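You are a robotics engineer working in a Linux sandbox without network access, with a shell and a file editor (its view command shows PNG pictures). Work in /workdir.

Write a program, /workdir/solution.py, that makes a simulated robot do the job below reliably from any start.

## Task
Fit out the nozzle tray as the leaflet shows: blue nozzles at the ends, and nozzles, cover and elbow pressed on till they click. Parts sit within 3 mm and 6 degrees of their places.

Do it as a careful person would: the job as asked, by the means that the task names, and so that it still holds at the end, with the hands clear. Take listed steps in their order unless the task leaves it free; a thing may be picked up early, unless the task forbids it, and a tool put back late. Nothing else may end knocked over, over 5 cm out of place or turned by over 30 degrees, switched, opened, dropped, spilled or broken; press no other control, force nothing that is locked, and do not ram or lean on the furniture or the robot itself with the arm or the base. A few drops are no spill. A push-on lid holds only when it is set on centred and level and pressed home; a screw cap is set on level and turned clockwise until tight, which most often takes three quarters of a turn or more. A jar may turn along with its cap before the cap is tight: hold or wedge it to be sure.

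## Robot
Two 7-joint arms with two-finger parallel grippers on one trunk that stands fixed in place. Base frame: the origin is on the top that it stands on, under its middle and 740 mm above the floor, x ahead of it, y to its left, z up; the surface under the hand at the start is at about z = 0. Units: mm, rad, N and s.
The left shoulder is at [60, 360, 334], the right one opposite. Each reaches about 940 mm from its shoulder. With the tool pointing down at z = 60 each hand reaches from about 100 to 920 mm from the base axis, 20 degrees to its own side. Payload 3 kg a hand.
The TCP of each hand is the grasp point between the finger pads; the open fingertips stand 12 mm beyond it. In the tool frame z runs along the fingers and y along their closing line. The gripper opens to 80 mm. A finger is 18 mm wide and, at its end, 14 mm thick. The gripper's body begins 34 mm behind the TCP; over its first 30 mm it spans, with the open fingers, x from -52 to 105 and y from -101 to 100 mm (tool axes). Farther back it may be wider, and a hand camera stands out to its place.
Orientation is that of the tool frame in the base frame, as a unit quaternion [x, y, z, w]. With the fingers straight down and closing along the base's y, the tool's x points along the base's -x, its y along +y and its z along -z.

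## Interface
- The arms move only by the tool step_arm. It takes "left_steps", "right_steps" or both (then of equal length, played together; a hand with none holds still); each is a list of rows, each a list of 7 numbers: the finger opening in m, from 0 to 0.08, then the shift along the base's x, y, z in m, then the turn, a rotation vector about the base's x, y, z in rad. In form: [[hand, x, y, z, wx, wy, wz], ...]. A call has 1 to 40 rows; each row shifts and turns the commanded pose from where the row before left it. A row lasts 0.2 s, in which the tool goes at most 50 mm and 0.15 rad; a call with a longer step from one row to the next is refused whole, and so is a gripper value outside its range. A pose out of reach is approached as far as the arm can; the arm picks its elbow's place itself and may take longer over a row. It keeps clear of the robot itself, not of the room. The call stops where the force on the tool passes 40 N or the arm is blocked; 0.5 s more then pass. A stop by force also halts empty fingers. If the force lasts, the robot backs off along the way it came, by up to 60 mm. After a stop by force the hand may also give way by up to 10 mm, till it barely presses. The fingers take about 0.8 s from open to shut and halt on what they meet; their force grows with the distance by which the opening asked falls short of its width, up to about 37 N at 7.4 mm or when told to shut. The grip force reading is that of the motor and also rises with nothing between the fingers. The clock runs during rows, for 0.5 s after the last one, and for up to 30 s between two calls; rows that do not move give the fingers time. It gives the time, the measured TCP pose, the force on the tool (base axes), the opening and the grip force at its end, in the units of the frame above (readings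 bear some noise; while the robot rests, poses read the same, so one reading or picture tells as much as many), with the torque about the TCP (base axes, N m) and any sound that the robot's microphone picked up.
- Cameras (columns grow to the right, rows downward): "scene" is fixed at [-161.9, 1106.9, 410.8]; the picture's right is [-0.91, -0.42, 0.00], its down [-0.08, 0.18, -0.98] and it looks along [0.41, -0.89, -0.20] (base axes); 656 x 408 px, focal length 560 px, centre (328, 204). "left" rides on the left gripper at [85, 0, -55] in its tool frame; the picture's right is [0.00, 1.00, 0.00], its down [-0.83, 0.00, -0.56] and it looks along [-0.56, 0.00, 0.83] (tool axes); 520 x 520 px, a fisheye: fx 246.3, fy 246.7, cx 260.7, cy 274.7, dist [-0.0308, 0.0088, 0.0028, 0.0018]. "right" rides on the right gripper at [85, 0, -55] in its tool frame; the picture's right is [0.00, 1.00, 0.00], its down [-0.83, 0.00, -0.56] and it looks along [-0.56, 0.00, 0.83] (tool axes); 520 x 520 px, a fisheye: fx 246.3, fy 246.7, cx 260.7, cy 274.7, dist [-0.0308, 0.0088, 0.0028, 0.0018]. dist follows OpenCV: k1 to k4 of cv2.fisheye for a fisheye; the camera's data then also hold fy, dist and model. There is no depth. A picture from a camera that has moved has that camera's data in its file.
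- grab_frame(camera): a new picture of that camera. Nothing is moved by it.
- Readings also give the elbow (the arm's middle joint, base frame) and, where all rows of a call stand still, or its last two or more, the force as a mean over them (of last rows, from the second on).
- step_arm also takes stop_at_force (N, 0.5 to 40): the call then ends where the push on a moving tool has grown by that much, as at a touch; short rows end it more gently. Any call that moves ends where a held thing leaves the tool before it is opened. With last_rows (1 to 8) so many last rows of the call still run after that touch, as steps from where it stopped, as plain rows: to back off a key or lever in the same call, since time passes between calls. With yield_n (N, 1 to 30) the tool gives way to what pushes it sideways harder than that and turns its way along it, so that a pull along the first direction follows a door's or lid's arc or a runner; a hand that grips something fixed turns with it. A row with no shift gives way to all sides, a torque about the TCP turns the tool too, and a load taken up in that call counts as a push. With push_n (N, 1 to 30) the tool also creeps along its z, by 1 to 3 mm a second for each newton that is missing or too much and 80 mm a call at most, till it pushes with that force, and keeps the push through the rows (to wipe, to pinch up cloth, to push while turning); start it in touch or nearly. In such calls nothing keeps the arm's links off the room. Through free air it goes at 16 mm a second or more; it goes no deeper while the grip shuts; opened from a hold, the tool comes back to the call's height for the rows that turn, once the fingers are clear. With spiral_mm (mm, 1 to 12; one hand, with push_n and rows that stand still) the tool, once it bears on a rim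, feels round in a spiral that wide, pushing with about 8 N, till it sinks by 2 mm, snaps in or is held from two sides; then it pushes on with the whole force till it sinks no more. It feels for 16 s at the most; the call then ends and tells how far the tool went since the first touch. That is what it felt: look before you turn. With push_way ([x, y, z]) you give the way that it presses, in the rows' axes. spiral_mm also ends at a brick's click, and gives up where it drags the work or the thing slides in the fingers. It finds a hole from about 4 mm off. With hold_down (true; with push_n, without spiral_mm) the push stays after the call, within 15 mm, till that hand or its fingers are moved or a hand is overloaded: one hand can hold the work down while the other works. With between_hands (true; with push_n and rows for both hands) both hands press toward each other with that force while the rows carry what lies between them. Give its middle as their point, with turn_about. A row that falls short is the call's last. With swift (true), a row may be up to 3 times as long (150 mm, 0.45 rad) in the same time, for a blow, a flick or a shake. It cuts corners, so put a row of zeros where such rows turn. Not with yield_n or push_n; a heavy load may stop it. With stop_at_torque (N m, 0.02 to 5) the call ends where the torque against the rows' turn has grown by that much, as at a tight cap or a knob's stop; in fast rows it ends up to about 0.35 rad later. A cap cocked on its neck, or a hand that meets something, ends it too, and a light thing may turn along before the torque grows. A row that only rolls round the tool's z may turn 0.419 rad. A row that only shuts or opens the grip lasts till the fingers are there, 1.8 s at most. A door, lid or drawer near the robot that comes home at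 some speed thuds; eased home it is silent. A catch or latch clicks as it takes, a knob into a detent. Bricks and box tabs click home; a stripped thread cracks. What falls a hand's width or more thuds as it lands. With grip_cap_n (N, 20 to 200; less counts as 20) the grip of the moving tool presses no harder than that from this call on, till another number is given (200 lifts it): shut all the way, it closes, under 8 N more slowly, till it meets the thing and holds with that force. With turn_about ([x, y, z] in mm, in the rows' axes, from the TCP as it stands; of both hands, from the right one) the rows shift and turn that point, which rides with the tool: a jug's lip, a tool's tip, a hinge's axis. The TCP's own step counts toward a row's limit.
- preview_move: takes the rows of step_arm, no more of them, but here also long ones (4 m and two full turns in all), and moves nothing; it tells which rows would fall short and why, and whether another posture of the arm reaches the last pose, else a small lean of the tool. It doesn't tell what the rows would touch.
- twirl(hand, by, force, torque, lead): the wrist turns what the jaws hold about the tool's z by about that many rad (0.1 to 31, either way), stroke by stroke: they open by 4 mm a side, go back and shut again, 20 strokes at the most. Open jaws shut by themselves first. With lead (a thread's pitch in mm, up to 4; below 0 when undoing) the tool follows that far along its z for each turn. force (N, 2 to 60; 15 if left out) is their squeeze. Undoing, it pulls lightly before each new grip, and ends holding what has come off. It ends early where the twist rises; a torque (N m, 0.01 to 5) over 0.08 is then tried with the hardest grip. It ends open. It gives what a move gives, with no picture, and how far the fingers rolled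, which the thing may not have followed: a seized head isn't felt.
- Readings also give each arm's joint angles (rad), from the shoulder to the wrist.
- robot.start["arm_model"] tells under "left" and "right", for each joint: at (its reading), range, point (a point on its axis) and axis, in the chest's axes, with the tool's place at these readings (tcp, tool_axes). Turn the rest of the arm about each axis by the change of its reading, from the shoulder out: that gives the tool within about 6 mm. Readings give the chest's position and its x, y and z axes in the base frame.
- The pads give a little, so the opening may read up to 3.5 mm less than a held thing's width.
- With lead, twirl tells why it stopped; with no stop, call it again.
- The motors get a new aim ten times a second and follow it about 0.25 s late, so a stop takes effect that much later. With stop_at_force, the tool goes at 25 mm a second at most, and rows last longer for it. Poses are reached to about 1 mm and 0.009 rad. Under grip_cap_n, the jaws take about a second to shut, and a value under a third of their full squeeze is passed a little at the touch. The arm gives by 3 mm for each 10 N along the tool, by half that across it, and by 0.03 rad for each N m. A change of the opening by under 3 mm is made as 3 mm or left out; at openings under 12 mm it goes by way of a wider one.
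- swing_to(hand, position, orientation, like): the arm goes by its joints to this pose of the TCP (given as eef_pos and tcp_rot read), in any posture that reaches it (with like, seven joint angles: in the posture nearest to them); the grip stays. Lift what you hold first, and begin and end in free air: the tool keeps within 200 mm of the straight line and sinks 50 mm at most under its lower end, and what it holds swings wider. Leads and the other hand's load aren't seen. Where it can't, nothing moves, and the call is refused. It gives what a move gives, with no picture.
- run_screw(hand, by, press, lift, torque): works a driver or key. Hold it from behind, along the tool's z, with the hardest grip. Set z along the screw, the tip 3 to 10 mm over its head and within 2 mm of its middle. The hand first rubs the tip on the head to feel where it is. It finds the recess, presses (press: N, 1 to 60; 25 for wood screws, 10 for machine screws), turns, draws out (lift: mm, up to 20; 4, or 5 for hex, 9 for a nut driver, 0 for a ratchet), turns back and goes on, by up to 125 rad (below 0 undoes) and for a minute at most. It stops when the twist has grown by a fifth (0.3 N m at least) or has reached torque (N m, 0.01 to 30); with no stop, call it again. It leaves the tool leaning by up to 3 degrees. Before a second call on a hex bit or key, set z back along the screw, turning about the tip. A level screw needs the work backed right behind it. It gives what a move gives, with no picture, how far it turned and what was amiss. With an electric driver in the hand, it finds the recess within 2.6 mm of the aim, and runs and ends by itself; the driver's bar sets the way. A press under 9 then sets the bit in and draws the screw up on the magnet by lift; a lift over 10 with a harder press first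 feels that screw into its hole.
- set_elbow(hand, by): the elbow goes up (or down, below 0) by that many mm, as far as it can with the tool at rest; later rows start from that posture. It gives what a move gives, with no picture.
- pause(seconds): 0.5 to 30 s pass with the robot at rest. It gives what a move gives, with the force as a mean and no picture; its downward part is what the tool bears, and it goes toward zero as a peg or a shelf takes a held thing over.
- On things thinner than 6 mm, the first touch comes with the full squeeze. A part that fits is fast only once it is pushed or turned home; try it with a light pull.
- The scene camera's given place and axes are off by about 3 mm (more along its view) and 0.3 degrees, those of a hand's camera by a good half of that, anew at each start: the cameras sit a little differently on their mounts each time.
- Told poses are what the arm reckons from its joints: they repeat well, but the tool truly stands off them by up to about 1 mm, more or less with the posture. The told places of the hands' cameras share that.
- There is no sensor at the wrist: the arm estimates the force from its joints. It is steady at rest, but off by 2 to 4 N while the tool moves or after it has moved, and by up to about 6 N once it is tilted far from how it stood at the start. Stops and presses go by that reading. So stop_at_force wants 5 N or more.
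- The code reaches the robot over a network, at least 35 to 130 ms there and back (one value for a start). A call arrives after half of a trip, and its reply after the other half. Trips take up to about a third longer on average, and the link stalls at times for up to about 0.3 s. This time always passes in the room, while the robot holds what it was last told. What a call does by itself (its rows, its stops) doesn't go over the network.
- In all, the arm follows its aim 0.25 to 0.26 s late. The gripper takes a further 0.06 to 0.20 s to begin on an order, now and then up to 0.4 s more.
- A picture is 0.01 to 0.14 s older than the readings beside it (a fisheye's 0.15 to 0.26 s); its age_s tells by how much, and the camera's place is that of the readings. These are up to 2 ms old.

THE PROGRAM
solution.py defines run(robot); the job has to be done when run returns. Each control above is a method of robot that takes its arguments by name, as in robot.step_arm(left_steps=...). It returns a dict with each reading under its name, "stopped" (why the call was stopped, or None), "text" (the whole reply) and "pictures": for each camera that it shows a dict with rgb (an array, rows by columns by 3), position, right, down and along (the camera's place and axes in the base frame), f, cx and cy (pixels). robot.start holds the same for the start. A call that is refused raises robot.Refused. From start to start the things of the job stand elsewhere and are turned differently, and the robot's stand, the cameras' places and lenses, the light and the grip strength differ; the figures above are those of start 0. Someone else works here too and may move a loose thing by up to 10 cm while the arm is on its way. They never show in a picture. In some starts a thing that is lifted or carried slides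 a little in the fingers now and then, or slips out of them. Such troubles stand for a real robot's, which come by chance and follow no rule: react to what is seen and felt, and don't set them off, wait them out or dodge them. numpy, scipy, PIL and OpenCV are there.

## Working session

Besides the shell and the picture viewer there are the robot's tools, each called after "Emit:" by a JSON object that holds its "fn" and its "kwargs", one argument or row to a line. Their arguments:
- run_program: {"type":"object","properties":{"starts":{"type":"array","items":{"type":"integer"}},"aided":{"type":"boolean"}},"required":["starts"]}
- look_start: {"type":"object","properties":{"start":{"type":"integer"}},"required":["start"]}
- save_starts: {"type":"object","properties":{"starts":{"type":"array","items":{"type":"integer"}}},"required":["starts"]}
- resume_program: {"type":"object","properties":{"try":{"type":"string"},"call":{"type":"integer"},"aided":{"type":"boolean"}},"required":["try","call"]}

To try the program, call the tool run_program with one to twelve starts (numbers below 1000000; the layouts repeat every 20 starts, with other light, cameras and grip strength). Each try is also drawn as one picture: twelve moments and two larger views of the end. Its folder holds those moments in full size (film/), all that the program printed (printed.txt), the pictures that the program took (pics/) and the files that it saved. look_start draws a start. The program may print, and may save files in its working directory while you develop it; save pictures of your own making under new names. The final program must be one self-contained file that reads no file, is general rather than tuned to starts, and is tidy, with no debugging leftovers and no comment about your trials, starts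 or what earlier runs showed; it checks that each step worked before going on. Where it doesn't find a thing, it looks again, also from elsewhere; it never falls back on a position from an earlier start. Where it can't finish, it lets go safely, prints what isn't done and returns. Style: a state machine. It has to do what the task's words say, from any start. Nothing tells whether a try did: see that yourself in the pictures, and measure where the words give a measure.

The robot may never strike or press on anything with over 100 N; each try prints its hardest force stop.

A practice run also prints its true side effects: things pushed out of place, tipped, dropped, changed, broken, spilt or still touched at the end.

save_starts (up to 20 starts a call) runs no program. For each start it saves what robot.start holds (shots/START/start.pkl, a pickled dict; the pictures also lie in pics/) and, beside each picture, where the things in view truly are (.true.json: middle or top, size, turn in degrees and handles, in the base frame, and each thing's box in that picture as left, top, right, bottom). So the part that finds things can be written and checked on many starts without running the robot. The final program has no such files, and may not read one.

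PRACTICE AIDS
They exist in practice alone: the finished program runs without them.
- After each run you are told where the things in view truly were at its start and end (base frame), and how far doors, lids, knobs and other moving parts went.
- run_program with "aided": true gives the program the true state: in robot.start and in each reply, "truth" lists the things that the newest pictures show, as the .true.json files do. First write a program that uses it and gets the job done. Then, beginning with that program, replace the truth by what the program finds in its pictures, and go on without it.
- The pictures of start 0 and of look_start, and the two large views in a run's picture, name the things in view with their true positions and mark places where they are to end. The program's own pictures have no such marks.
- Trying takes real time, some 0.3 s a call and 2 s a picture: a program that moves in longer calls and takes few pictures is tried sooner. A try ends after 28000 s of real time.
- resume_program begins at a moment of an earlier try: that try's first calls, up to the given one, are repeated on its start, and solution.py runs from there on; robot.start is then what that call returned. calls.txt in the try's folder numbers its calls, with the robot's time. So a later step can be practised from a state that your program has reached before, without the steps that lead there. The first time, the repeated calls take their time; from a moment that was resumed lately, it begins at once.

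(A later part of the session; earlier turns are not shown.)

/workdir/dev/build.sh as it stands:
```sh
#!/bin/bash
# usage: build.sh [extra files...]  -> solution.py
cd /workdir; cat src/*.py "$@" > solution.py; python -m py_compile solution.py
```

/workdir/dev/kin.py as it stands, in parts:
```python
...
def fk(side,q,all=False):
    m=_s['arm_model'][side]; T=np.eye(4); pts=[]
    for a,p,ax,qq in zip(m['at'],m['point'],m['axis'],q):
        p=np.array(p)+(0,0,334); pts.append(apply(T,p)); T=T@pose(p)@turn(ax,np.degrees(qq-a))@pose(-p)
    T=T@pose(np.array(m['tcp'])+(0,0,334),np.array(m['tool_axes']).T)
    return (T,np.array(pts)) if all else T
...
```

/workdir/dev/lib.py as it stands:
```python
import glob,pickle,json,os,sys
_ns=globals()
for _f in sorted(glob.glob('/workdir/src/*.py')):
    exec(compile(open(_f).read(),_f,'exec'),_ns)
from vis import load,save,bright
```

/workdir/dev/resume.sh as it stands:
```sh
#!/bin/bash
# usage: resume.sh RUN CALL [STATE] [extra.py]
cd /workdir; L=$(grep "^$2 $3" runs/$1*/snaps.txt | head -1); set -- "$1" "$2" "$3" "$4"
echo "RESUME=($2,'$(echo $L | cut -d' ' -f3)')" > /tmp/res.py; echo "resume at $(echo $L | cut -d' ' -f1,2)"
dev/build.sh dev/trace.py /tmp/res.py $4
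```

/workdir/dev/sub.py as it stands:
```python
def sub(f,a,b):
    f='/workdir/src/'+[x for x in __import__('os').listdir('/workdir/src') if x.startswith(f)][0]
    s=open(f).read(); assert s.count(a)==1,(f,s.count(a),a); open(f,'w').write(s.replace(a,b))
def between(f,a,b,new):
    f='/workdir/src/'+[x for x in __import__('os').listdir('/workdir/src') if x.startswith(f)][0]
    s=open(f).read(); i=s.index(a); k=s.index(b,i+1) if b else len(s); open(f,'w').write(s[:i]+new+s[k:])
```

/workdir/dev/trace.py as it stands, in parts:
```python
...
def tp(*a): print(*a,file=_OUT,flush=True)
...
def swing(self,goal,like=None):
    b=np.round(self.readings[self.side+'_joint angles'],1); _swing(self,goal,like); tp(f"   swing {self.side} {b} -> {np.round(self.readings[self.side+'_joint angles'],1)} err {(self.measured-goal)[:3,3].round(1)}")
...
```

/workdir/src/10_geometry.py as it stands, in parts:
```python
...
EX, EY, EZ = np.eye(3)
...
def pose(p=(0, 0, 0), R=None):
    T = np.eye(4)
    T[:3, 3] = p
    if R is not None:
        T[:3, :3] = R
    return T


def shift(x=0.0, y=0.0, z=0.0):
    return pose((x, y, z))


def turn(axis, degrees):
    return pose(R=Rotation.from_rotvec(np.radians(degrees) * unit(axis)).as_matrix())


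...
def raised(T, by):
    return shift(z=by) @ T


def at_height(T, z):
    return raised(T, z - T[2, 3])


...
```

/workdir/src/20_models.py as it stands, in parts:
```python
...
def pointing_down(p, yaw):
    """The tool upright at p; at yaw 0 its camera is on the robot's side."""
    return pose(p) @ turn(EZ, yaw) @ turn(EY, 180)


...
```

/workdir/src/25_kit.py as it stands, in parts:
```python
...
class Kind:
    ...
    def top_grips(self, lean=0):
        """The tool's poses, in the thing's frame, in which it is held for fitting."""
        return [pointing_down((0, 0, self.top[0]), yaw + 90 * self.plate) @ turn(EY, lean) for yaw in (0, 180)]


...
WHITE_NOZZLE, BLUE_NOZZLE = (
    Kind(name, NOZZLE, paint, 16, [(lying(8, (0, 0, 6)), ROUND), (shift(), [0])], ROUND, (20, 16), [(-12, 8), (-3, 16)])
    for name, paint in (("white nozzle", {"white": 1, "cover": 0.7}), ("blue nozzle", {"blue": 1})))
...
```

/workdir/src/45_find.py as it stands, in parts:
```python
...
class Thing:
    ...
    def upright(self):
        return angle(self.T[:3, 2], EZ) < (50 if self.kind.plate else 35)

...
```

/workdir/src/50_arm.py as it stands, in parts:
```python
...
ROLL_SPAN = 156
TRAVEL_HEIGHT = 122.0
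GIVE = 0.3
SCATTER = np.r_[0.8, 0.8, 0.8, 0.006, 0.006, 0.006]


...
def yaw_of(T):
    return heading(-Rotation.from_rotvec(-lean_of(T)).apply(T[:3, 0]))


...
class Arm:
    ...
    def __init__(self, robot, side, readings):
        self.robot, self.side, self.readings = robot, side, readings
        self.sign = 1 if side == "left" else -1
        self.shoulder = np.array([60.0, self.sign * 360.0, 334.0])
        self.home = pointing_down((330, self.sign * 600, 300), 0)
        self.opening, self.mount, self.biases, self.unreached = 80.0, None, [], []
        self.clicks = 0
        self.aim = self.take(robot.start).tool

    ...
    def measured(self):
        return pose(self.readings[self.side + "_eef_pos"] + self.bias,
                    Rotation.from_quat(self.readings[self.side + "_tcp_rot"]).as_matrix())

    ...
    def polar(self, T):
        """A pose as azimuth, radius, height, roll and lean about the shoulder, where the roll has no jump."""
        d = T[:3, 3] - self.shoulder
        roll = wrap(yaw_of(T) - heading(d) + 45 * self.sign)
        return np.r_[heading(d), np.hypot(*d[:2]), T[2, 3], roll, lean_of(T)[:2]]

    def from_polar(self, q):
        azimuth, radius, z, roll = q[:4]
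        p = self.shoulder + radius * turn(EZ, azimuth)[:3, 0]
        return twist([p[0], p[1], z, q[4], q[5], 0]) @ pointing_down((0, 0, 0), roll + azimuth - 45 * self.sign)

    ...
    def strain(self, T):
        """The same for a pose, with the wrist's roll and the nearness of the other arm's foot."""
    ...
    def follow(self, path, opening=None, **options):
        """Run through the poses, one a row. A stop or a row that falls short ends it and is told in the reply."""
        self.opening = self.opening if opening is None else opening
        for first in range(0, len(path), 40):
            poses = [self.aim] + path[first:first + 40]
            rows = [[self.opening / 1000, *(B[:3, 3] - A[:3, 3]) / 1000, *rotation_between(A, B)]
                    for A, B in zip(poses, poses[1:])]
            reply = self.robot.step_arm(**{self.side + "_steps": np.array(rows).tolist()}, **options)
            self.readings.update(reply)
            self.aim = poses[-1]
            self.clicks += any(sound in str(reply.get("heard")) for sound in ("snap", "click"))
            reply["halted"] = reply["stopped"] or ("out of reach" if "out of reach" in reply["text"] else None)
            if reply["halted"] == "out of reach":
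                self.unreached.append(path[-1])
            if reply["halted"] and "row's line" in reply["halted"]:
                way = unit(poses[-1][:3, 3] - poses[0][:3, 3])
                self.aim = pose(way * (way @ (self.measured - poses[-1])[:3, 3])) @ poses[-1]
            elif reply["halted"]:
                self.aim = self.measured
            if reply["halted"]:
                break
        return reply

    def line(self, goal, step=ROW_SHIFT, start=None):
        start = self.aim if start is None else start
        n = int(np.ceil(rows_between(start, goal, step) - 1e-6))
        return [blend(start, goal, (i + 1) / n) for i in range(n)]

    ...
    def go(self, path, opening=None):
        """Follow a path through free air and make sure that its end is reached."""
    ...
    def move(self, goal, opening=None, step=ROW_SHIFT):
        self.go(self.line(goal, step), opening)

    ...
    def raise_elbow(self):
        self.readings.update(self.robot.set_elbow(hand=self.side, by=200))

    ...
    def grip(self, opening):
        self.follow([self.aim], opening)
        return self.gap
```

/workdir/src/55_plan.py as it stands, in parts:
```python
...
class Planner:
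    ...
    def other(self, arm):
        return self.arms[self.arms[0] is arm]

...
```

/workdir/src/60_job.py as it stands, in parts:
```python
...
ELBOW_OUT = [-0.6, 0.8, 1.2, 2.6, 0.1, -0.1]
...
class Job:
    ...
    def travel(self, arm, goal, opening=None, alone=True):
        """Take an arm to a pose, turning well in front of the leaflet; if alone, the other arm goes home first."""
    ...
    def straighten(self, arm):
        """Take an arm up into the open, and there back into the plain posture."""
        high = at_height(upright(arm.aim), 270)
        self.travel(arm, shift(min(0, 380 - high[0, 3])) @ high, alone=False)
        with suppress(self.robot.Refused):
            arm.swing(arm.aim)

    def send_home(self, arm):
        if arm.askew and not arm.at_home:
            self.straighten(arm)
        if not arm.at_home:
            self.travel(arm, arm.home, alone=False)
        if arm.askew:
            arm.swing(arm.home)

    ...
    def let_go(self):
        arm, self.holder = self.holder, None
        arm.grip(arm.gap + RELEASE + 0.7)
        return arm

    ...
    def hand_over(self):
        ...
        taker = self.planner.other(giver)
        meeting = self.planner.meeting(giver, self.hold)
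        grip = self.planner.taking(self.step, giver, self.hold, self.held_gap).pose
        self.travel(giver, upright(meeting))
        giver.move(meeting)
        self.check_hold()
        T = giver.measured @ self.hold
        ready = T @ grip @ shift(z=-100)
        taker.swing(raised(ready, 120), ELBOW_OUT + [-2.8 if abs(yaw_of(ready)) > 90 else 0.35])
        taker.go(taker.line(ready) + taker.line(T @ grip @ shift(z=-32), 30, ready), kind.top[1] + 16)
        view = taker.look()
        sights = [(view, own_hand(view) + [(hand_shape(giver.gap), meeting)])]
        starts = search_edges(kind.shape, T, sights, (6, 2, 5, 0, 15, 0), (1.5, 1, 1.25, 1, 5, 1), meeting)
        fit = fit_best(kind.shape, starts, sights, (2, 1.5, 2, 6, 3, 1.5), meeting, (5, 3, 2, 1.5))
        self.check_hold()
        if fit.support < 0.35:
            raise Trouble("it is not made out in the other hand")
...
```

```bash
cd /workdir; python - <<'E'
import glob,re,collections
c=collections.Counter(); 
for d in sorted(glob.glob('runs/05[789]*')+glob.glob('runs/062*')):
    calls=[l.split() for l in open(d+'/calls.txt') if l[0].isdigit()]
    dur=[round(float(b[1])-float(a[1]),1) for a,b in zip(calls,calls[1:]) if b[3]=='swing_to']
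    sw=[l.strip() for l in open(d+'/trace.txt') if l.startswith('   swing')]
    if len(sw)!=len(dur): print(d,len(sw),len(dur)); continue
    for s,t in zip(sw,dur):
        a,b=[[float(x) for x in m.split()] for m in re.findall(r'\[([^\]]*)\]',s)[:2]]
        big=max(abs(x-y) for x,y in zip(a,b))
        c[(s.split()[1],'out' if abs(b[2])>1.5 else 'plain',round(big*2)/2,round(t*2)/2)]+=1
for k in sorted(c): print(k,c[k])
E
cd dev; cat > t74.py <<'E'
from kin import *
np.set_printoptions(suppress=True,precision=2,linewidth=200)
q0=np.array([-0.394, -0.571, -0.323, 2.684, -0.208, 1.012, -0.559]); qs=np.array([-0.579, 0.284, 0.775, 1.993, 0.552, 1.218, -1.323]); q1=np.array([-1.3,1.0,1.9,2.6,-0.7,0.5,1.1])
for s in np.linspace(0,1,9):
    T=fk('left',q0+s*(q1-q0)); print(s,T[:3,3].round(),T[:3,2])
print('other')
for s in np.linspace(0,3,13):
    q=q0+s*(qs-q0); T=fk('left',q); print(s,q,T[:3,3].round(),T[:3,2],round(yaw_of(T)))
E
python t74.py
```

```text
runs/062_start74 1 2
('left', 'out', 1.5, 4.0) 2
('left', 'out', 1.5, 4.5) 2
('left', 'out', 1.5, 5.0) 1
('left', 'out', 2.0, 3.5) 1
('left', 'out', 2.0, 4.0) 10
('left', 'out', 2.0, 4.5) 14
('left', 'out', 2.0, 5.0) 16
('left', 'out', 2.0, 5.5) 10
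('left', 'out', 2.0, 6.0) 1
('left', 'out', 2.0, 6.5) 1
('left', 'out', 2.0, 7.0) 1
('left', 'out', 2.0, 7.5) 1
('left', 'out', 2.5, 5.0) 9
('left', 'out', 2.5, 5.5) 14
('left', 'out', 2.5, 6.0) 5
('left', 'out', 2.5, 6.5) 2
('left', 'out', 2.5, 7.0) 2
('left', 'out', 3.0, 6.0) 2
('left', 'out', 3.0, 7.0) 1
('left', 'plain', 0.0, 1.0) 4
('left', 'plain', 0.5, 1.5) 3
('left', 'plain', 0.5, 2.0) 1
('left', 'plain', 1.0, 2.0) 4
('left', 'plain', 1.0, 2.5) 4
('left', 'plain', 1.5, 3.0) 1
('left', 'plain', 1.5, 3.5) 7
('left', 'plain', 2.0, 4.0) 7
('left', 'plain', 2.0, 4.5) 12
('left', 'plain', 2.0, 5.0) 16
('left', 'plain', 2.0, 5.5) 7
('left', 'plain', 2.0, 6.0) 2
('left', 'plain', 2.5, 4.5) 1
('left', 'plain', 2.5, 5.5) 1
('right', 'out', 2.0, 4.5) 1
('right', 'out', 2.0, 7.5) 1
('right', 'out', 2.5, 5.0) 7
('right', 'out', 2.5, 5.5) 8
('right', 'out', 3.0, 7.0) 1
('right', 'plain', 0.0, 1.0) 19
('right', 'plain', 0.0, 1.5) 1
('right', 'plain', 0.5, 1.0) 5
('right', 'plain', 0.5, 1.5) 17
('right', 'plain', 0.5, 2.0) 5
('right', 'plain', 1.0, 2.0) 13
('right', 'plain', 1.0, 2.5) 19
('right', 'plain', 1.0, 3.0) 1
('right', 'plain', 2.0, 4.0) 1
('right', 'plain', 2.0, 4.5) 2
('right', 'plain', 2.5, 4.5) 2
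('right', 'plain', 2.5, 5.0) 3
('right', 'plain', 2.5, 5.5) 7
('right', 'plain', 2.5, 6.5) 1
0.0 [331. 601. 301.] [-0.  0. -1.]
0.125 [361. 579. 252.] [-0.18  0.13 -0.98]
0.25 [385. 537. 188.] [-0.29  0.19 -0.94]
0.375 [398. 471. 123.] [-0.34  0.2  -0.92]
0.5 [403. 379.  76.] [-0.34  0.14 -0.93]
0.625 [405. 271.  68.] [-0.3   0.   -0.95]
0.75 [408. 162. 111.] [-0.22 -0.21 -0.95]
0.875 [416.  76. 210.] [-0.1  -0.46 -0.88]
1.0 [419.  37. 353.] [ 0.05 -0.7  -0.72]
other
0.0 [-0.39 -0.57 -0.32  2.68 -0.21  1.01 -0.56] [331. 601. 301.] [-0.  0. -1.] 0
0.25 [-0.44 -0.36 -0.05  2.51 -0.02  1.06 -0.75] [417. 551. 303.] [-0.07 -0.04 -1.  ] -16
0.5 [-0.49 -0.14  0.23  2.34  0.17  1.11 -0.94] [500. 454. 282.] [-0.13 -0.16 -0.98] -34
0.75 [-0.53  0.07  0.5   2.17  0.36  1.17 -1.13] [558. 319. 263.] [-0.2  -0.36 -0.91] -52
1.0 [-0.58  0.28  0.78  1.99  0.55  1.22 -1.32] [582. 168. 283.] [-0.3  -0.61 -0.74] -72
1.25 [-0.63  0.5   1.05  1.82  0.74  1.27 -1.51] [582.  40. 368.] [-0.4  -0.81 -0.42] -91
1.5 [-0.67  0.71  1.32  1.65  0.93  1.32 -1.71] [577. -17. 520.] [-0.48 -0.88  0.01] -113
1.75 [-0.72  0.93  1.6   1.47  1.12  1.37 -1.9 ] [583.  39. 701.] [-0.51 -0.72  0.47] -143
2.0 [-0.76  1.14  1.87  1.3   1.31  1.42 -2.09] [602. 219. 847.] [-0.49 -0.35  0.8 ] 161
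2.25 [-0.81  1.35  2.15  1.13  1.5   1.48 -2.28] [615. 495. 887.] [-0.47  0.15  0.87] 34
2.5 [-0.86  1.57  2.42  0.96  1.69  1.53 -2.47] [596. 794. 781.] [-0.5   0.59  0.63] -52
2.75 [-0.9   1.78  2.7   0.78  1.88  1.58 -2.66] [ 528. 1025.  535.] [-0.6   0.79  0.16] -86
3.0 [-0.95  1.99  2.97  0.61  2.07  1.63 -2.85] [ 415. 1114.  210.] [-0.7   0.62 -0.34] -105
```

```bash
cd /workdir; awk '/== present \[cone\]/{p=1} /== choose \[cover\]/{p=0} p' runs/062_start96/trace.txt | grep -v "joints\|   push " | cut -c1-180 | tail -130
```

```text
   fit find_seat liner sup 0.90 at [ 250.4 -211.3   33.3] d [-0.7 -0.4 -0.7]
== insert [cone] t=982.6 call=412
   feel left {'stop_at_force': 8} at [ 250.6 -212.2   55. ] goal [ 249.7 -211.6   53.4] F [1.0, 0.7, 4.6] gap 26.6   
== push_home [cone] t=988.9 call=414
== release [cone] t=988.9 call=414
   grip left  at [ 250.6 -212.1   53.9] goal [ 249.7 -211.6   53.4] F [0.7, -0.5, 1.9] gap 31.5   
== check_tray [cone] t=991.4 call=416
   view 71 left check_tray tool [ 250.  -211.9  100.6] aimerr [ 0.  -0.2  0.5]
   fit lifted_end None sup 0.65 at [ 250.6 -211.6   -0.5] d [-0.5 -0.6 -0.5]
   fit lifted_end None sup 0.70 at [ 251.  -211.6   -0.5] d [-0.1  0.5 -3.2]
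   fit lifted_end None sup 0.54 at [ 252.  -210.9    0.7] d [ 1.  -1.2 -1.9]
== check [cone] t=992.3 call=418
   view 72 left check tool [ 249.9 -212.   100.5] aimerr [-0.  -0.3  0.3]
   fit check cone sup 0.87 at [ 251.5 -211.8   34.6] d [0.2 0.5 1.3]
   !! Trouble it does not sit in its seat
== recover [cone] t=997.2 call=420
   grip left  at [ 249.9 -211.9  100.4] goal [ 249.9 -211.7  100.1] F [3.7, -1.1, -1.3] gap 53.4   
== choose [cone] t=1000.8 call=422
   part [ 251.6 -211.7   45.2] up=True sc=1.00 grip left cost 16.0 w28.0 o35 at [ 251.5 -211.8   55.1] yaw -145 lean 0 room 0.8 cpu 1.1
== inspect [cone] t=1000.8 call=422
   view 73 left inspect tool [ 305.8 -237.   105.2] aimerr [-0.2  0.2  0.2]
   fit inspect cone sup 0.90 at [ 252.5 -212.1   34.6] d [ 1.  -0.3 -0.1]
   part [ 251.9 -211.5   45.1] up=True sc=0.90 grip left cost 18.9 w28.0 o35 at [ 252.5 -212.1   55.1] yaw -145 lean 0 room -0.1 cpu 3.0
== make_room [cone] t=1005.9 call=424
   part [ 251.9 -211.5   45.1] up=True sc=0.90 grip left cost 18.9 w28.0 o35 at [ 252.5 -212.1   55.1] yaw -145 lean 0 room -0.1 cpu 0.0
== rake [cone] t=1005.9 call=424
== approach [cone] t=1005.9 call=424
   view 74 left approach tool [ 251.5 -211.7   96.9] aimerr [-0.3  0.2 -0.2]
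   fit approach cone sup 0.91 at [ 252.2 -212.2   34.7] d [-0.3 -0.1  0.2]
== pick [cone] t=1013.2 call=426
   feel left {'stop_at_force': 8} at [ 253.1 -213.    55.8] goal [ 252.9 -212.6   55.2] F [3.8, -0.8, -2.6] gap 35.5   
   grip left  at [ 252.5 -212.4   55.5] goal [ 252.9 -212.6   55.2] F [1.5, 0.8, -2.1] gap 26.6   
   view 75 left draw_up tool [ 252.2 -211.9   63.1] aimerr [-0.2  0.4 -0.4]
   fit lifted_end None sup 0.29 at [ 247.4 -209.8   -0.5] d [-0.7  0.1 -0.5]
   fit lifted_end None sup 0.39 at [ 250.4 -211.9    4.5] d [ 0.3  0.3 -0.8]
   fit lifted_end None sup 0.39 at [ 250.8 -209.8    5. ] d [ 0.7 -0.1  0.7]
   feel left {'stop_at_force': 8} at [ 252.1 -212.2   55.8] goal [ 252.5 -212.4   55.5] F [1.8, -0.6, -5.1] gap 26.6   
== release [cone] t=1027.2 call=432
   grip left  at [ 252.3 -212.5   56. ] goal [ 252.5 -212.4   55.5] F [0.7, -0.5, -1.9] gap 31.5   
== check_tray [cone] t=1030.0 call=434
   view 76 left check_tray tool [ 252.9 -212.2  100.2] aimerr [0.3 0.  0.2]
   fit lifted_end None sup 0.58 at [ 250.3 -211.6   -0.7] d [-0.8  0.4 -0.7]
   fit lifted_end None sup 0.62 at [ 251.2 -211.5   -0.5] d [ 0.1  0.6 -3.1]
   fit lifted_end None sup 0.43 at [ 250.4 -210.6    0.8] d [-0.6 -0.8 -1.9]
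== check [cone] t=1030.9 call=436
   view 77 left check tool [ 252.9 -212.3  100.1] aimerr [ 0.2 -0.1  0.1]
   fit check cone sup 0.88 at [ 251.9 -212.6   34.7] d [ 0.8 -0.7  0.7]
   !! Trouble it does not sit in its seat
== recover [cone] t=1036.1 call=438
   grip left  at [ 252.9 -212.2  100. ] goal [ 252.7 -212.2  100. ] F [1.2, -1.7, -5.0] gap 53.4   
== choose [cone] t=1039.6 call=440
   part [ 251.9 -212.6   45.3] up=True sc=1.00 grip left cost 16.8 w28.0 o40 at [ 251.9 -212.6   55.2] yaw -150 lean 0 room 0.3 cpu 1.1
== inspect [cone] t=1039.6 call=440
   view 78 left inspect tool [ 303.3 -242.1  105.3] aimerr [-0.5  0.5  0.4]
   fit inspect cone sup 0.85 at [ 252.2 -213.    34.8] d [ 0.4 -0.3  0. ]
   part [ 251.8 -212.5   45.3] up=True sc=0.85 grip left cost 18.0 w28.0 o40 at [ 252.2 -213.    55.3] yaw -150 lean 0 room 0.0 cpu 3.0
== make_room [cone] t=1044.7 call=442
   part [ 251.8 -212.5   45.3] up=True sc=0.85 grip left cost 18.0 w28.0 o40 at [ 252.2 -213.    55.3] yaw -150 lean 0 room 0.0 cpu 0.0
== rake [cone] t=1044.7 call=442
== approach [cone] t=1044.7 call=442
   view 79 left approach tool [ 252.6 -212.3   97.1] aimerr [ 0.2  0.5 -0.1]
   fit approach cone sup 0.92 at [ 252.2 -212.8   34.9] d [-0.1  0.2  0.1]
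== pick [cone] t=1052.0 call=444
   feel left {'stop_at_force': 8} at [ 253.1 -212.8   62.7] goal [ 252.8 -213.1   55.3] F [2.2, 0.0, -3.5] gap 39.5  the force on the tool changed by as much as was as 
   !! Trouble the fingers met something 7 mm early
== recover [cone] t=1056.2 call=446
   grip left  at [ 253.2 -212.8   62.8] goal [ 252.8 -213.1   62.7] F [2.2, 0.1, -3.3] gap 43.5   
== choose [cone] t=1059.6 call=448
   part [ 252.  -212.5   45.4] up=True sc=0.85 grip left cost 18.1 w28.0 o40 at [ 252.2 -212.8   55.4] yaw -150 lean 0 room -0.2 cpu 1.3
== inspect [cone] t=1059.6 call=448
   view 80 left inspect tool [ 303.3 -242.2  105.6] aimerr [-0.6  0.4  0.5]
   fit inspect cone sup 0.92 at [ 252.7 -213.    34.5] d [ 0.6 -0.3 -0.4]
   part [ 252.1 -212.2   45. ] up=True sc=0.92 grip left cost 19.6 w28.0 o40 at [ 252.7 -213.    55. ] yaw -150 lean 0 room -0.6 cpu 3.0
== make_room [cone] t=1065.0 call=450
   part [ 252.1 -212.2   45. ] up=True sc=0.92 grip left cost 19.6 w28.0 o40 at [ 252.7 -213.    55. ] yaw -150 lean 0 room -0.6 cpu 0.0
== rake [cone] t=1065.0 call=450
== approach [cone] t=1065.0 call=450
   view 81 left approach tool [ 252.7 -212.3   96.8] aimerr [-0.1  0.5 -0.1]
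   fit approach cone sup 0.88 at [ 252.4 -212.6   34.5] d [-0.3  0.5  0.1]
== pick [cone] t=1072.2 call=452
   feel left {'stop_at_force': 8} at [ 252.9 -212.8   55.8] goal [ 253.1 -213.1   55. ] F [1.2, -0.4, -2.4] gap 39.7   
   grip left  at [ 252.4 -212.3   55.9] goal [ 253.1 -213.1   55. ] F [-0.4, 2.9, -1.5] gap 26.9   
   view 82 left draw_up tool [ 252.7 -211.8   64. ] aimerr [ 0.2  0.3 -0.1]
   fit lifted_end None sup 0.26 at [ 247.6 -210.1    0.7] d [-0.5 -0.2  0.7]
   fit lifted_end None sup 0.40 at [ 250.6 -212.     5.5] d [0.6 0.2 0.2]
   fit lifted_end None sup 0.37 at [ 250.8 -209.7    6.1] d [ 0.7 -0.1  0.8]
   feel left {'stop_at_force': 8} at [ 252.1 -211.8   57.1] goal [ 252.4 -212.3   55.9] F [2.6, 0.7, -3.6] gap 26.9   
== release [cone] t=1085.4 call=458
   grip left  at [ 252.4 -211.8   56.9] goal [ 252.4 -212.3   55.9] F [1.7, 0.4, -2.8] gap 31.8   
== check_tray [cone] t=1088.1 call=460
   view 83 left check_tray tool [ 252.5 -211.9  100.2] aimerr [0.  0.2 0. ]
   fit lifted_end None sup 0.62 at [ 250.2 -210.8   -0.7] d [-0.9  0.1 -0.7]
   fit lifted_end None sup 0.67 at [ 251.1 -210.6   -0.6] d [-0.   1.5 -3.2]
   fit lifted_end None sup 0.50 at [ 250.6 -210.4    0.1] d [-0.5 -0.7 -2.5]
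== check [cone] t=1089.1 call=462
   view 84 left check tool [ 252.5 -211.9  100.1] aimerr [-0.   0.1  0. ]
   fit check cone sup 0.88 at [ 251.8 -212.1   34.6] d [ 0.7 -0.2  0.6]
   !! Trouble it does not sit in its seat
== recover [cone] t=1093.7 call=464
   grip left  at [ 252.5 -211.9  100.3] goal [ 252.5 -212.   100.1] F [1.3, 0.1, -3.6] gap 53.8   
== choose [cone] t=1097.2 call=466
   part [ 251.8 -212.    45.2] up=True sc=1.00 grip left cost 17.4 w28.0 o40 at [ 251.8 -212.1   55.1] yaw -150 lean 0 room 0.0 cpu 1.2
== inspect [cone] t=1097.2 call=466
   view 85 left inspect tool [ 303.8 -242.2  105.9] aimerr [-0.  -0.1  0.7]
   fit inspect cone sup 0.93 at [ 252.9 -212.8   34.4] d [ 1.1 -0.7 -0.2]
   part [ 252.2 -212.2   44.9] up=True sc=0.93 grip left cost 21.1 w28.0 o40 at [ 252.9 -212.8   54.9] yaw -150 lean 0 room -0.6 cpu 2.9
== make_room [cone] t=1102.6 call=468
   part [ 252.2 -212.2   44.9] up=True sc=0.93 grip left cost 21.1 w28.0 o40 at [ 252.9 -212.8   54.9] yaw -150 lean 0 room -0.6 cpu 0.0
== rake [cone] t=1102.6 call=468
== approach [cone] t=1102.6 call=468
   view 86 left approach tool [ 252.9 -211.9   97.2] aimerr [0.1 0.7 0.2]
   fit approach cone sup 0.84 at [ 251.8 -212.7   34.7] d [-0.1  0.1  0.3]
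== pick [cone] t=1109.8 call=470
   feel left {'stop_at_force': 8} at [ 252.6 -212.5   55.6] goal [ 252.6 -213.1   55.2] F [1.3, -2.2, -1.0] gap 39.8   
   grip left  at [ 252.5 -212.4   55.5] goal [ 252.6 -213.1   55.2] F [1.0, -1.8, -1.4] gap 26.9   
   view 87 left draw_up tool [ 252.2 -212.1   64.4] aimerr [-0.1  0.2  0.5]
   fit lifted_end None sup 0.24 at [ 249.9 -210.8    0.6] d [0.8 0.1 0.6]
   fit lifted_end None sup 0.39 at [ 250.6 -212.3    5.5] d [ 0.5 -0.   0.2]
   fit lifted_end None sup 0.36 at [ 250.5 -209.8    6.4] d [ 0.4 -0.2  0.5]
   feel left {'stop_at_force': 8} at [ 252.4 -211.6   55.5] goal [ 252.5 -212.4   55.5] F [-0.5, 0.6, -3.0] gap 26.9   
== release [cone] t=1123.0 call=476
   grip left  at [ 252.4 -211.6   55.5] goal [ 252.5 -212.4   55.5] F [0.2, 0.5, -1.1] gap 31.8   
== check_tray [cone] t=1125.7 call=478
   view 88 left check_tray tool [ 252.5 -211.8  100.4] aimerr [0.  0.3 0.3]
   fit lifted_end None sup 0.61 at [ 250.4 -210.3   -0.7] d [-0.7  0.6 -0.7]
   fit lifted_end None sup 0.59 at [ 251.  -210.4   -0.4] d [-0.   0.7 -3. ]
   fit lifted_end None sup 0.45 at [ 250.6 -209.5    0.7] d [-0.5 -0.7 -1.9]
== check [cone] t=1126.7 call=480
   view 89 left check tool [ 252.5 -211.8  100.3] aimerr [0.  0.2 0.3]
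   fit check cone sup 0.88 at [ 252.1 -211.5   34.6] d [0.  0.4 0.6]
```

```bash
cd /workdir; awk '/== present \[cone\]/{p=1} /== choose \[cover\]/{p=0} p' runs/062_start69/trace.txt | grep -v "joints" | cut -c1-180 | head -70; grep -h "fit check cone" runs/05[789]*/trace.txt runs/062*/trace.txt
```

```text
== present [cone] t=784.5 call=346
   view 63 right measure tool [279.2  10.8 122. ] aimerr [-0.1  0.  -0.1]
   fit find_in_hand cone sup 0.80 at [278.6  10.4 101.8] d [0.1 0.1 0.4]
   fit find_in_hand cone sup 0.84 at [278.9  10.6 101.6] d [ 0.3  0.2 -0.2]
   hold [ 0.3  0.1 20.2] change [-0.1 -0.  -0.4] [0.1 0.1 0.1]
   fit find_seat liner sup 0.97 at [248.4  -9.5  34.2] d [ 0.4 -0.6  0.2]
   feel right {'stop_at_force': 8} at [248.9  -9.4  77.6] goal [248.9  -9.2  78.3] F [-0.7, 1.2, 0.4] gap 26.9   
   view 64 right measure tool [248.8  -9.3  77.3] aimerr [-0.  -0.1 -1. ]
   fit find_in_hand cone sup 0.81 at [248.3  -9.5  57.4] d [-0.1  0.1  0.2]
   fit find_in_hand cone sup 0.85 at [247.7 -10.   57.9] d [-0.5 -0.5  0.5]
   hold [ 0.3  0.2 19.9] change [ 0.   0.1 -0.2] [-0.2  0.1 -0.1]
   fit find_seat liner sup 0.86 at [248.5  -9.5  33.9] d [ 0.4 -0.6 -0.1]
== insert [cone] t=792.6 call=351
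   feel right {'stop_at_force': 8} at [248.7  -9.   63.4] goal [248.9  -9.2  52.9] F [-0.8, 1.6, 0.8] gap 26.9  the force on the tool changed by as much as was as 
== wring [cone] t=797.5 call=353
   push right  at [248.9  -8.8  62.9] goal [249.   -9.3  61.4] F [-0.2, -0.2, 4.5] gap 26.9   
   push right  at [249.1  -9.1  61.9] goal [249.   -9.3  59.4] F [-2.8, 1.5, 6.0] gap 26.9   
   push right  at [249.   -8.8  60. ] goal [249.   -9.3  57.4] F [-1.3, 0.1, 8.1] gap 26.9   
   push right  at [249.   -8.7  58.4] goal [249.   -9.3  55.4] F [-1.6, -0.6, 9.4] gap 26.9   
   push right  at [248.9  -9.   56.4] goal [249.   -9.3  53.4] F [1.2, -1.6, 8.6] gap 26.9   
   push right  at [248.7  -8.9  54.4] goal [249.   -9.3  51.4] F [-0.5, -1.9, 7.9] gap 26.9   
   push right  at [249.   -8.8  53.9] goal [249.   -9.3  49.4] F [-2.7, 0.1, 14.0] gap 26.9   
   push right  at [249.2  -8.7  53.1] goal [249.   -9.3  47.4] F [-0.3, -1.2, 16.4] gap 26.9   
   push right  at [248.9  -9.2  53.1] goal [249.   -9.3  51.1] F [0.1, 1.1, 5.6] gap 26.9   
   view 65 right wring tool [248.7  -9.2  53. ] aimerr [-0.2  0.   1.9]
   fit find_in_hand cone sup 0.85 at [248.6  -9.4  34. ] d [ 0.2 -0.   1. ]
   fit find_in_hand cone sup 0.88 at [248.1  -9.8  34.7] d [ 0.3  0.2 -0.4]
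   hold [ 0.2  0.  19. ] change [-0.2 -0.2 -1. ] [ 0.1 -0.2  0.3]
== push_home [cone] t=809.9 call=363
== release [cone] t=809.9 call=363
   grip right  at [248.7  -9.6  53. ] goal [249.   -9.3  51.1] F [-0.4, 0.4, 0.1] gap 32.0   
== check_tray [cone] t=813.5 call=365
   view 66 right check_tray tool [248.1  -9.5  99.8] aimerr [-0.3  0.  -0.1]
   fit lifted_end None sup 0.74 at [248.4  -9.4  -0.9] d [ 0.3  0.5 -0.9]
   fit lifted_end None sup 0.42 at [248.4 -10.3   0.5] d [-0.6 -0.2 -2.1]
   fit lifted_end None sup 0.51 at [248.6  -8.9   0.1] d [-0.5 -0.2 -2.6]
== check [cone] t=814.5 call=367
   view 67 right check tool [248.5  -9.4 100.2] aimerr [0.1 0.1 0.2]
   fit check cone sup 0.87 at [247.7 -10.2  35.4] d [-0.8 -0.7  1.5]
   !! Trouble it does not sit in its seat
== recover [cone] t=819.5 call=369
   grip right  at [248.2  -9.4  99.9] goal [248.4  -9.5 100. ] F [-1.0, 0.5, -0.6] gap 53.8   
== choose [cone] t=823.1 call=371
   part [247.6 -10.2  46. ] up=True sc=1.00 grip left cost 11.6 w28.0 o35 at [247.7 -10.2  55.9] yaw -145 lean 0 room 0.0 cpu 1.8
== inspect [cone] t=823.1 call=371
   view 68 left inspect tool [198.5 -45.1 106.6] aimerr [ 0.4 -0.5  0.3]
   fit inspect cone sup 0.86 at [249.2 -10.1  34.6] d [ 1.5  0.1 -0.9]
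   part [249.4  -9.9  45.1] up=True sc=0.86 grip left cost 7.1 w28.0 o35 at [249.2 -10.1  55.1] yaw -145 lean 0 room 1.5 cpu 3.8
== approach [cone] t=835.5 call=374
   view 69 left approach tool [249.6  -9.8  97.2] aimerr [0.4 0.3 0.2]
   fit approach cone sup 0.90 at [249.2  -9.7  34.7] d [0.1 0.4 0.1]
== pick [cone] t=841.0 call=376
   feel left {'stop_at_force': 8} at [249.3 -10.4  55.5] goal [249.   -9.9  55.2] F [-0.2, 0.4, 1.0] gap 35.5   
   grip left  at [249.3 -10.4  55.5] goal [249.   -9.9  55.2] F [-0.2, 0.6, 1.0] gap 26.9   
   view 70 left draw_up tool [249.6 -10.6  64.5] aimerr [ 0.2 -0.1  0.6]
   fit lifted_end None sup 0.33 at [250.2 -10.1   0.1] d [ 0.1 -0.2  0.1]
   fit lifted_end None sup 0.49 at [250.3 -11.5   5.2] d [ 0.2 -0.2 -0.1]
   fit lifted_end None sup 0.41 at [250.3  -8.6   6.2] d [ 0.2 -0.1 -0.2]
   feel left {'stop_at_force': 8} at [249.3 -10.6  56.1] goal [249.3 -10.4  55.5] F [0.9, 1.4, -2.1] gap 26.9   
== release [cone] t=854.8 call=382
   grip left  at [249.4 -10.7  56.1] goal [249.3 -10.4  55.5] F [0.7, -0.5, 0.3] gap 32.0   
== check_tray [cone] t=857.6 call=384
   view 71 left check_tray tool [249.6 -11.1  99.9] aimerr [ 0.2 -0.5 -0.1]
   fit lifted_end None sup 0.66 at [249.6 -10.3  -0.4] d [-0.4 -0.5 -0.4]
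   fit lifted_end None sup 0.52 at [249.6 -10.8   0.8] d [-1.5  0.2 -1.8]
   fit lifted_end None sup 0.57 at [249.6  -9.7   1. ] d [-1.5 -1.  -1.7]
== check [cone] t=858.6 call=386
   view 72 left check tool [249.6 -11.1  99.8] aimerr [ 0.1 -0.4 -0.2]
   fit check cone sup 0.90 at [249.4 -10.4  34.6] d [0.3 0.4 0.6]
   fit check cone sup 0.88 at [ 250.  -111.7   34.7] d [0.9 0.6 1.2]
   fit check cone sup 0.87 at [ 250.5 -110.3   34.3] d [ 0.1 -0.2  1.1]
   fit check cone sup 0.87 at [ 248.5 -112.1   34.7] d [-0.   0.1  1.1]
   fit check cone sup 0.85 at [ 251.2 -111.6   34.3] d [ 0.4 -0.6  0.6]
   fit check cone sup 0.85 at [ 250.4 -109.6   34.3] d [0.9 0.7 1. ]
   fit check cone sup 0.87 at [ 248.9 -110.1   35.1] d [0.2 0.2 0.9]
   fit check cone sup 0.91 at [ 250.5 -112.4   34.9] d [0.4 0.1 1.1]
   fit check cone sup 0.87 at [ 250.4 -111.1   34.2] d [0.5 0.1 0.9]
   fit check cone sup 0.87 at [ 250.2 -110.5   34.5] d [-0.1  0.8  1. ]
   fit check cone sup 0.88 at [251.5 -11.4  34.5] d [ 0.1 -0.2  0.4]
   fit check cone sup 0.81 at [ 251.6 -111.5   34.7] d [0.2 0.  1. ]
   fit check cone sup 0.82 at [ 250.  -110.8   34.4] d [ 0.5 -0.5  0.5]
   fit check cone sup 0.81 at [ 250.4 -211.    34.8] d [ 0.3 -0.8  0.9]
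   fit check cone sup 0.35 at [ 251.  -214.2   33.9] d [ 2.5 -3.9  0.3]
   fit check cone sup 0.89 at [ 250.1 -111.3   34.6] d [-0.  0.  1.]
   fit check cone sup 0.87 at [247.7 -10.2  35.4] d [-0.8 -0.7  1.5]
   fit check cone sup 0.90 at [249.4 -10.4  34.6] d [0.3 0.4 0.6]
   fit check cone sup 0.87 at [ 250.2 -110.2   34. ] d [-0.   0.6 -0. ]
   fit check cone sup 0.83 at [ 248.6 -111.4   33.9] d [-0.2 -0.2  0.5]
   fit check cone sup 0.89 at [ 251.1 -110.3   34.3] d [0.  0.5 0.8]
   fit check cone sup 0.87 at [ 251.5 -211.8   34.6] d [0.2 0.5 1.3]
   fit check cone sup 0.88 at [ 251.9 -212.6   34.7] d [ 0.8 -0.7  0.7]
   fit check cone sup 0.88 at [ 251.8 -212.1   34.6] d [ 0.7 -0.2  0.6]
   fit check cone sup 0.88 at [ 252.1 -211.5   34.6] d [0.  0.4 0.6]
```

```bash
cd /workdir; cat src/10_geometry.py
```

```text
from collections import namedtuple
from contextlib import suppress
from functools import lru_cache, partial
from itertools import product

import cv2
import numpy as np
from scipy.spatial.transform import Rotation

# ---------------------------------------------------------------- frames (mm, rad; poses are 4 x 4 matrices)

EX, EY, EZ = np.eye(3)


def unit(v):
    v = np.asarray(v, float)
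    return v / (np.linalg.norm(v, axis=-1, keepdims=True) + 1e-12)


def pose(p=(0, 0, 0), R=None):
    T = np.eye(4)
    T[:3, 3] = p
    if R is not None:
        T[:3, :3] = R
    return T


def shift(x=0.0, y=0.0, z=0.0):
    return pose((x, y, z))


def turn(axis, degrees):
    return pose(R=Rotation.from_rotvec(np.radians(degrees) * unit(axis)).as_matrix())


def twist(x):
    """The pose for a shift x[:3] and a rotation vector x[3:]."""
    return pose(x[:3], cv2.Rodrigues(np.array(x[3:], float))[0])


def inverse(T):
    return pose(-T[:3, :3].T @ T[:3, 3], T[:3, :3].T)


def apply(T, P):
    return np.asarray(P, float) @ T[:3, :3].T + T[:3, 3]


def rotation_between(A, B):
    """The rotation vector, in the outer axes, that takes pose A to pose B."""
    return Rotation.from_matrix(B[:3, :3] @ A[:3, :3].T).as_rotvec()


def angle(a, b):
    return np.degrees(np.arccos(np.clip(unit(a) @ unit(b), -1, 1)))


def heading(v):
    return np.degrees(np.arctan2(v[1], v[0]))


def blend(A, B, s):
    R = Rotation.from_rotvec(s * rotation_between(A, B)).as_matrix() @ A[:3, :3]
    return pose(A[:3, 3] + s * (B[:3, 3] - A[:3, 3]), R)


def raised(T, by):
    return shift(z=by) @ T


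def at_height(T, z):
    return raised(T, z - T[2, 3])


def level(T):
    return pose(T[:3, 3]) @ turn(EZ, heading(T[:3, 0]))


def wrap(degrees):
    return (degrees + 180) % 360 - 180


def across(axis):
    """Two unit vectors square to the axis and to each other."""
    u = unit(np.cross(axis, EX if abs(axis[0]) < 0.8 else EY))
    return u, np.cross(axis, u)


# ---------------------------------------------------------------- solids

class Line:
    """A straight edge."""

    def __init__(self, a, b):
        self.a, self.b = np.array(a, float), np.array(b, float)

    def edges(self, eye, step):
        n = max(2, int(np.linalg.norm(self.b - self.a) / step))
        s = (np.arange(n)[:, None] + 0.5) / n
        return self.a + s * (self.b - self.a), np.tile(unit(self.b - self.a), (n, 1))


class Ring:
    """A round edge, such as the rim of a hole."""

    def __init__(self, centre, radius, axis=EZ):
        self.centre, self.radius, self.axis = np.array(centre, float), radius, unit(axis)

    def edges(self, eye, step):
        n = max(16, int(2 * np.pi * self.radius / step))
        a = np.arange(n)[:, None] * 2 * np.pi / n
        u, v = across(self.axis)
        return self.centre + self.radius * (np.cos(a) * u + np.sin(a) * v), np.cos(a) * v - np.sin(a) * u


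class Rod:
    """A cylinder, or a cone's frustum, between two points; its rims may be rounded."""

    def __init__(self, a, b, ra, rb=None, fillet=0.0):
        self.a, self.b, self.fillet = np.array(a, float), np.array(b, float), fillet
        self.ra, self.rb = ra, ra if rb is None else rb
        self.length, self.axis = np.linalg.norm(self.b - self.a), unit(self.b - self.a)

    def distance(self, P):
        d = P - self.a
        h = d @ self.axis
        r = np.sqrt(np.maximum((d * d).sum(-1) - h * h, 0))
        dr = r - (self.ra + (self.rb - self.ra) * np.clip(h / self.length, 0, 1)) + self.fillet
        dh = np.maximum(-h, h - self.length) + self.fillet
        return np.hypot(np.maximum(dr, 0), np.maximum(dh, 0)) + np.minimum(np.maximum(dr, dh), 0) - self.fillet

    def rim(self, centre, radius, outward, eye, step):
        """A rounded rim shows as its contour where it turns away from the eye, and by its shading elsewhere."""
        P, tangent = Ring(centre, radius, self.axis).edges(eye, step)
        radial = unit(P - centre)
        side, end = (radial * (eye - P)).sum(1, keepdims=True), (eye - P) @ outward[:, None]
        normal = unit(np.where(side * end < 0, abs(end) * radial + abs(side) * outward, radial + outward))
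        return P + self.fillet * (normal - radial - outward), tangent

    def edges(self, eye, step):
        found = [self.rim(self.a, self.ra, -self.axis, eye, step), self.rim(self.b, self.rb, self.axis, eye, step)]
        d = eye - self.a
        h = d @ self.axis
        out = d - h * self.axis
        c = (self.ra + (self.rb - self.ra) * h / self.length) / (np.linalg.norm(out) + 1e-9)
        if abs(c) < 0.95:
            for side in (1, -1):
                n = c * unit(out) + side * np.sqrt(1 - c * c) * np.cross(self.axis, unit(out))
                inset = self.fillet * self.axis
                found.append(Line(self.a + self.ra * n + inset, self.b + self.rb * n - inset).edges(eye, step))
        return np.vstack([p for p, _ in found]), np.vstack([t for _, t in found])

    def corners(self):
        return gather_edges([Ring(self.a, self.ra, self.axis), Ring(self.b, self.rb, self.axis)], None, 100)[0]

    def surface(self, step):
        levels = np.linspace(0, 1, int(np.ceil(self.length / step)) + 1)
        rings = [Ring(self.a + s * (self.b - self.a), self.ra + s * (self.rb - self.ra), self.axis) for s in levels]
        return np.vstack([gather_edges(rings, None, step)[0], self.a, self.b])


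class Nut(Rod):
    """A level six-sided prism with a flat on top; its radius is that of the flats."""

    def spokes(self, first):
        return np.array([turn(self.axis, first + 60 * i)[:3, 2] for i in range(6)])

    def distance(self, P):
        h = (P - self.a) @ self.axis
        return np.maximum(((P - self.a) @ self.spokes(0).T).max(-1) - self.ra, np.maximum(-h, h - self.length))

    def edges(self, eye, step):
        rim = self.spokes(30) * self.ra / np.cos(np.pi / 6)
        lines = [Line(end + rim[i - 1], end + rim[i]) for end in (self.a, self.b) for i in range(6)]
        return gather_edges(lines + [Line(self.a + r, self.b + r) for r in rim], eye, step)


class Box:
    """A block, square to the axes, between two corners."""

    def __init__(self, a, b):
        self.lo, self.hi = np.minimum(a, b).astype(float), np.maximum(a, b).astype(float)

    def distance(self, P):
        q = np.maximum(self.lo - P, P - self.hi)
        return np.linalg.norm(np.maximum(q, 0), axis=-1) + np.minimum(q.max(-1), 0)

    def edges(self, eye, step):
        """The contour of a flat block: on each side its lower edge if that side faces the eye, else its upper one."""
        lines = rectangle(*(self.hi - self.lo)[:2], self.hi[2], (self.lo + self.hi)[:2] / 2)
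        for line in lines:
            if np.cross(line.b - line.a, EZ) @ (eye - line.a) > 0:
                line.a[2] = line.b[2] = self.lo[2]
        return gather_edges(lines, eye, step)

    def corners(self):
        return self.surface(1e6)

    def surface(self, step):
        ticks = [np.linspace(lo, hi, int(np.ceil((hi - lo) / step)) + 1) for lo, hi in zip(self.lo, self.hi)]
        P = np.stack(np.meshgrid(*ticks), -1).reshape(-1, 3)
        return P[self.distance(P) > -1e-6]


def gather_edges(items, eye, step):
    parts = [item.edges(eye, step) for item in items]
    return np.vstack([p for p, _ in parts]), np.vstack([t for _, t in parts])


def rectangle(length, width, z, middle=(0, 0)):
    corners = [(middle[0] + sx * length / 2, middle[1] + sy * width / 2, z)
               for sx, sy in ((1, 1), (-1, 1), (-1, -1), (1, -1))]
    return [Line(corners[i - 1], corners[i]) for i in range(4)]


class Shape:
    """A thing's solids and the further edges (marks) by which it is seen, in its own frame."""

    def __init__(self, solids, marks=(), step=1.5):
        self.solids, self.step = solids, step
        self.drawn = [s for s in solids if isinstance(s, Rod)] + list(marks)
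        self.corners = [s.corners() for s in solids]

    def distance(self, P):
        return np.min([s.distance(P) for s in self.solids], axis=0)

    def surface(self, step):
        return np.vstack([s.surface(step) for s in self.solids])

    def hides(self, P, eye, margin):
        """Which points cannot be seen from the eye because of this shape."""
        if not self.solids:
            return np.zeros(len(P), bool)
        way = np.r_[0.6, 1.2, np.arange(2.0, 20), np.arange(20.0, 90, 2)]
        rays = P[:, None] + way[:, None] * unit(eye - P)[:, None]
        return self.distance(rays).min(1) < margin

    def outline(self, eye):
        """Points and tangents of the edges that show from the eye."""
        P, tangent = gather_edges(self.drawn, eye, self.step)
        seen = ~self.hides(P, eye, -0.12)
        return P[seen], tangent[seen]


class Group:
    """Shapes that move as one, each with its pose."""

    def __init__(self, members):
        self.members = members

    def outline(self, eye):
        points, tangents = [], []
        for i, (shape, T) in enumerate(self.members):
            P, tangent = shape.outline(apply(inverse(T), eye))
            seen = ~hidden(apply(T, P), eye, self.members[:i] + self.members[i + 1:], -0.12)
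            points.append(apply(T, P[seen]))
            tangents.append(tangent[seen] @ T[:3, :3].T)
        return np.vstack(points), np.vstack(tangents)


def hidden(P, eye, blockers, margin):
    """Which points cannot be seen from the eye because of any of the blockers, a list of (shape, pose)."""
    mask = np.zeros(len(P), bool)
    for shape, T in blockers:
        mask |= shape.hides(apply(inverse(T), P), apply(inverse(T), eye), margin)
    return mask
```

```bash
cd /workdir; cat > /tmp/ed.py <<'E'
from sub import *
sub('10_','''        dr = r - (self.ra + (self.rb - self.ra) * np.clip(h / self.length, 0, 1)) + self.fillet
        dh = np.maximum(-h, h - self.length) + self.fillet
        return np.hypot(np.maximum(dr, 0), np.maximum(dh, 0)) + np.minimum(np.maximum(dr, dh), 0) - self.fillet
''','''        slope = (self.rb - self.ra) / self.length
        dr = r - self.ra - slope * np.clip(h, 0, self.length) + self.fillet
        dh = np.maximum(-h, h - self.length) + self.fillet
        distance = np.hypot(np.maximum(dr, 0), np.maximum(dh, 0)) + np.minimum(np.maximum(dr, dh), 0) - self.fillet
        if slope:
            foot = np.clip((h + slope * (r - self.ra)) / (1 + slope ** 2), 0, self.length)
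            return np.minimum(distance, np.hypot(r - self.ra - slope * foot, h - foot))
        return distance
''')
sub('50_','''TRAVEL_HEIGHT = 122.0
''','''TRAVEL_HEIGHT = 122.0
# A swing by the joints may stray far from its line; from this height the hand clears the leaflet wherever it goes.
SWING_HEIGHT = 430.0
''')
sub('50_','pointing_down((330, self.sign * 600, 300), 0)','pointing_down((330, self.sign * 600, SWING_HEIGHT), 0)')
sub('50_','self.opening = self.opening if opening is None else opening','self.opening = self.opening if opening is None else min(opening, 80.0)')
sub('60_','''        high = at_height(upright(arm.aim), 270)
        self.travel(arm, shift(min(0, 380 - high[0, 3])) @ high, alone=False)
''','''        azimuth, radius, _, roll = arm.polar(arm.aim)[:4]
        self.travel(arm, arm.from_polar([azimuth, np.clip(radius, 380, 560), SWING_HEIGHT, roll, 0, 0]), alone=False)
''')
sub('60_','taker.swing(raised(ready, 120),','taker.swing(at_height(ready, SWING_HEIGHT),')
E
cd dev; PYTHONPATH=. python /tmp/ed.py; cd ..
cat > /tmp/exp.py <<'E'

def experiment(j):
    j.let_go() if j.holder else None
    rng=np.random.default_rng(1)
    for a in j.arms:
        a.home=pointing_down((330,a.sign*600,SWING_HEIGHT),0)
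    for a in j.arms: j.send_home(a)
    for rep in range(2):
      for giver in j.arms:
        for kind,g in ((WHITE_NOZZLE,0),(WHITE_NOZZLE,1)):
            taker=j.planner.other(giver); hold=pose((-12,0,6))@turn(EY,-90)@turn(EZ,90)
            meeting=j.planner.meeting(giver,hold); grip=kind.top_grips()[g]
            for case in ('back','fit'):
              try:
                tp('--',giver.side,g,case)
                j.travel(giver,upright(meeting),20); giver.move(meeting); T=giver.measured@hold; ready=T@grip@shift(z=-100)
                t0=j.left.readings['time_s']
                taker.swing(at_height(ready,SWING_HEIGHT),ELBOW_OUT+[-2.8 if abs(yaw_of(ready))>90 else 0.35]); tp('   took',round(j.left.readings['time_s']-t0,1))
                taker.go(taker.line(ready)+taker.line(T@grip@shift(z=-32),30,ready),32); taker.move(T@grip@shift(z=-8))
                if case=='back':
                    taker.move(taker.aim@shift(z=-80),step=10); giver.move(raised(giver.aim,30)); j.send_home(taker)
                else:
                    giver.move(giver.aim@shift(z=-80),step=20); j.send_home(giver); taker.move(upright(taker.aim)); taker.raise_elbow()
                    for _ in range(100):
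                        goal=pointing_down((250,rng.uniform(-335,115),100),rng.choice([-120,-90,90,145,-35,60]))
                        if taker.strain(goal)<1.5: break
                    j.travel(taker,goal) if False else taker.travel(goal,None,470); j.send_home(taker)
              except (Trouble,j.robot.Refused) as e:
                tp('   !!',e); print('trouble',giver.side,g,case,e)
                for a in j.arms:
                    with suppress(Trouble): a.move(a.aim@shift(z=-80),step=10)
                for a in j.arms: j.send_home(a)
E
grep -n "== choose" runs/062_start74/trace.txt | head -2; dev/resume.sh 062_start74 71 choose /tmp/exp.py
```

```text
15:== choose [liner] t=14.8 call=10
65:== choose [white nozzle] t=94.1 call=33
resume at 71 choose
```

Emit:
{"fn": "resume_program", "kwargs": {
  "try": "062_start74",
  "call": 71
}}

```text
start 74: the program ran to its end; ended at 742 s after 204 calls; force stops 0; side effects: none; picture: runs/063_start74/film.png
truly, at the start (base frame, mm): tray liner middle [440.0, 180.0, 30.0], turned -90.0 degrees; splash cone middle [334.0, -192.0, 23.0], turned -27.0 degrees; white drip nozzle middle [367.0, 291.0, 20.0], turned -142.0 degrees; white drip nozzle middle [387.0, 238.0, 20.0], turned -118.0 degrees; blue drip nozzle middle [311.0, 276.0, 20.0], turned -121.0 degrees; white drip nozzle middle [340.0, 168.0, 28.0], turned -90.0 degrees; white drip nozzle middle [353.0, 22.0, 20.0], turned 45.0 degrees; blue drip nozzle middle [360.0, 47.0, 20.0], turned -161.0 degrees; tray cover middle [440.0, -200.0, 25.0], turned -90.0 degrees; feed elbow middle [368.0, -310.0, 20.0], turned -116.0 degrees; tray leaflet middle [618.0, -9.0, 133.0], turned -91.0 degrees; tray kit board middle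 [335.0, -10.0, 16.0], turned -90.0 degrees; nozzle tray middle [250.0, -10.0, 35.0], turned -90.0 degrees
truly, at the end (base frame, mm): tray liner middle [250.0, -9.0, 40.0], turned -90.0 degrees; splash cone middle [334.0, -192.0, 23.0], turned -27.0 degrees; white drip nozzle middle [368.0, 290.0, 20.0], turned -52.0 degrees; white drip nozzle middle [386.0, 239.0, 20.0], turned 153.0 degrees; blue drip nozzle middle [310.0, 277.0, 20.0], turned 149.0 degrees; white drip nozzle middle [250.0, 70.0, 38.0], turned -51.0 degrees; white drip nozzle middle [351.0, 23.0, 20.0], turned 134.0 degrees; blue drip nozzle middle [360.0, 49.0, 20.0], turned 110.0 degrees; tray cover middle [440.0, -200.0, 25.0], turned -90.0 degrees; feed elbow middle [368.0, -310.0, 20.0], turned -116.0 degrees
```

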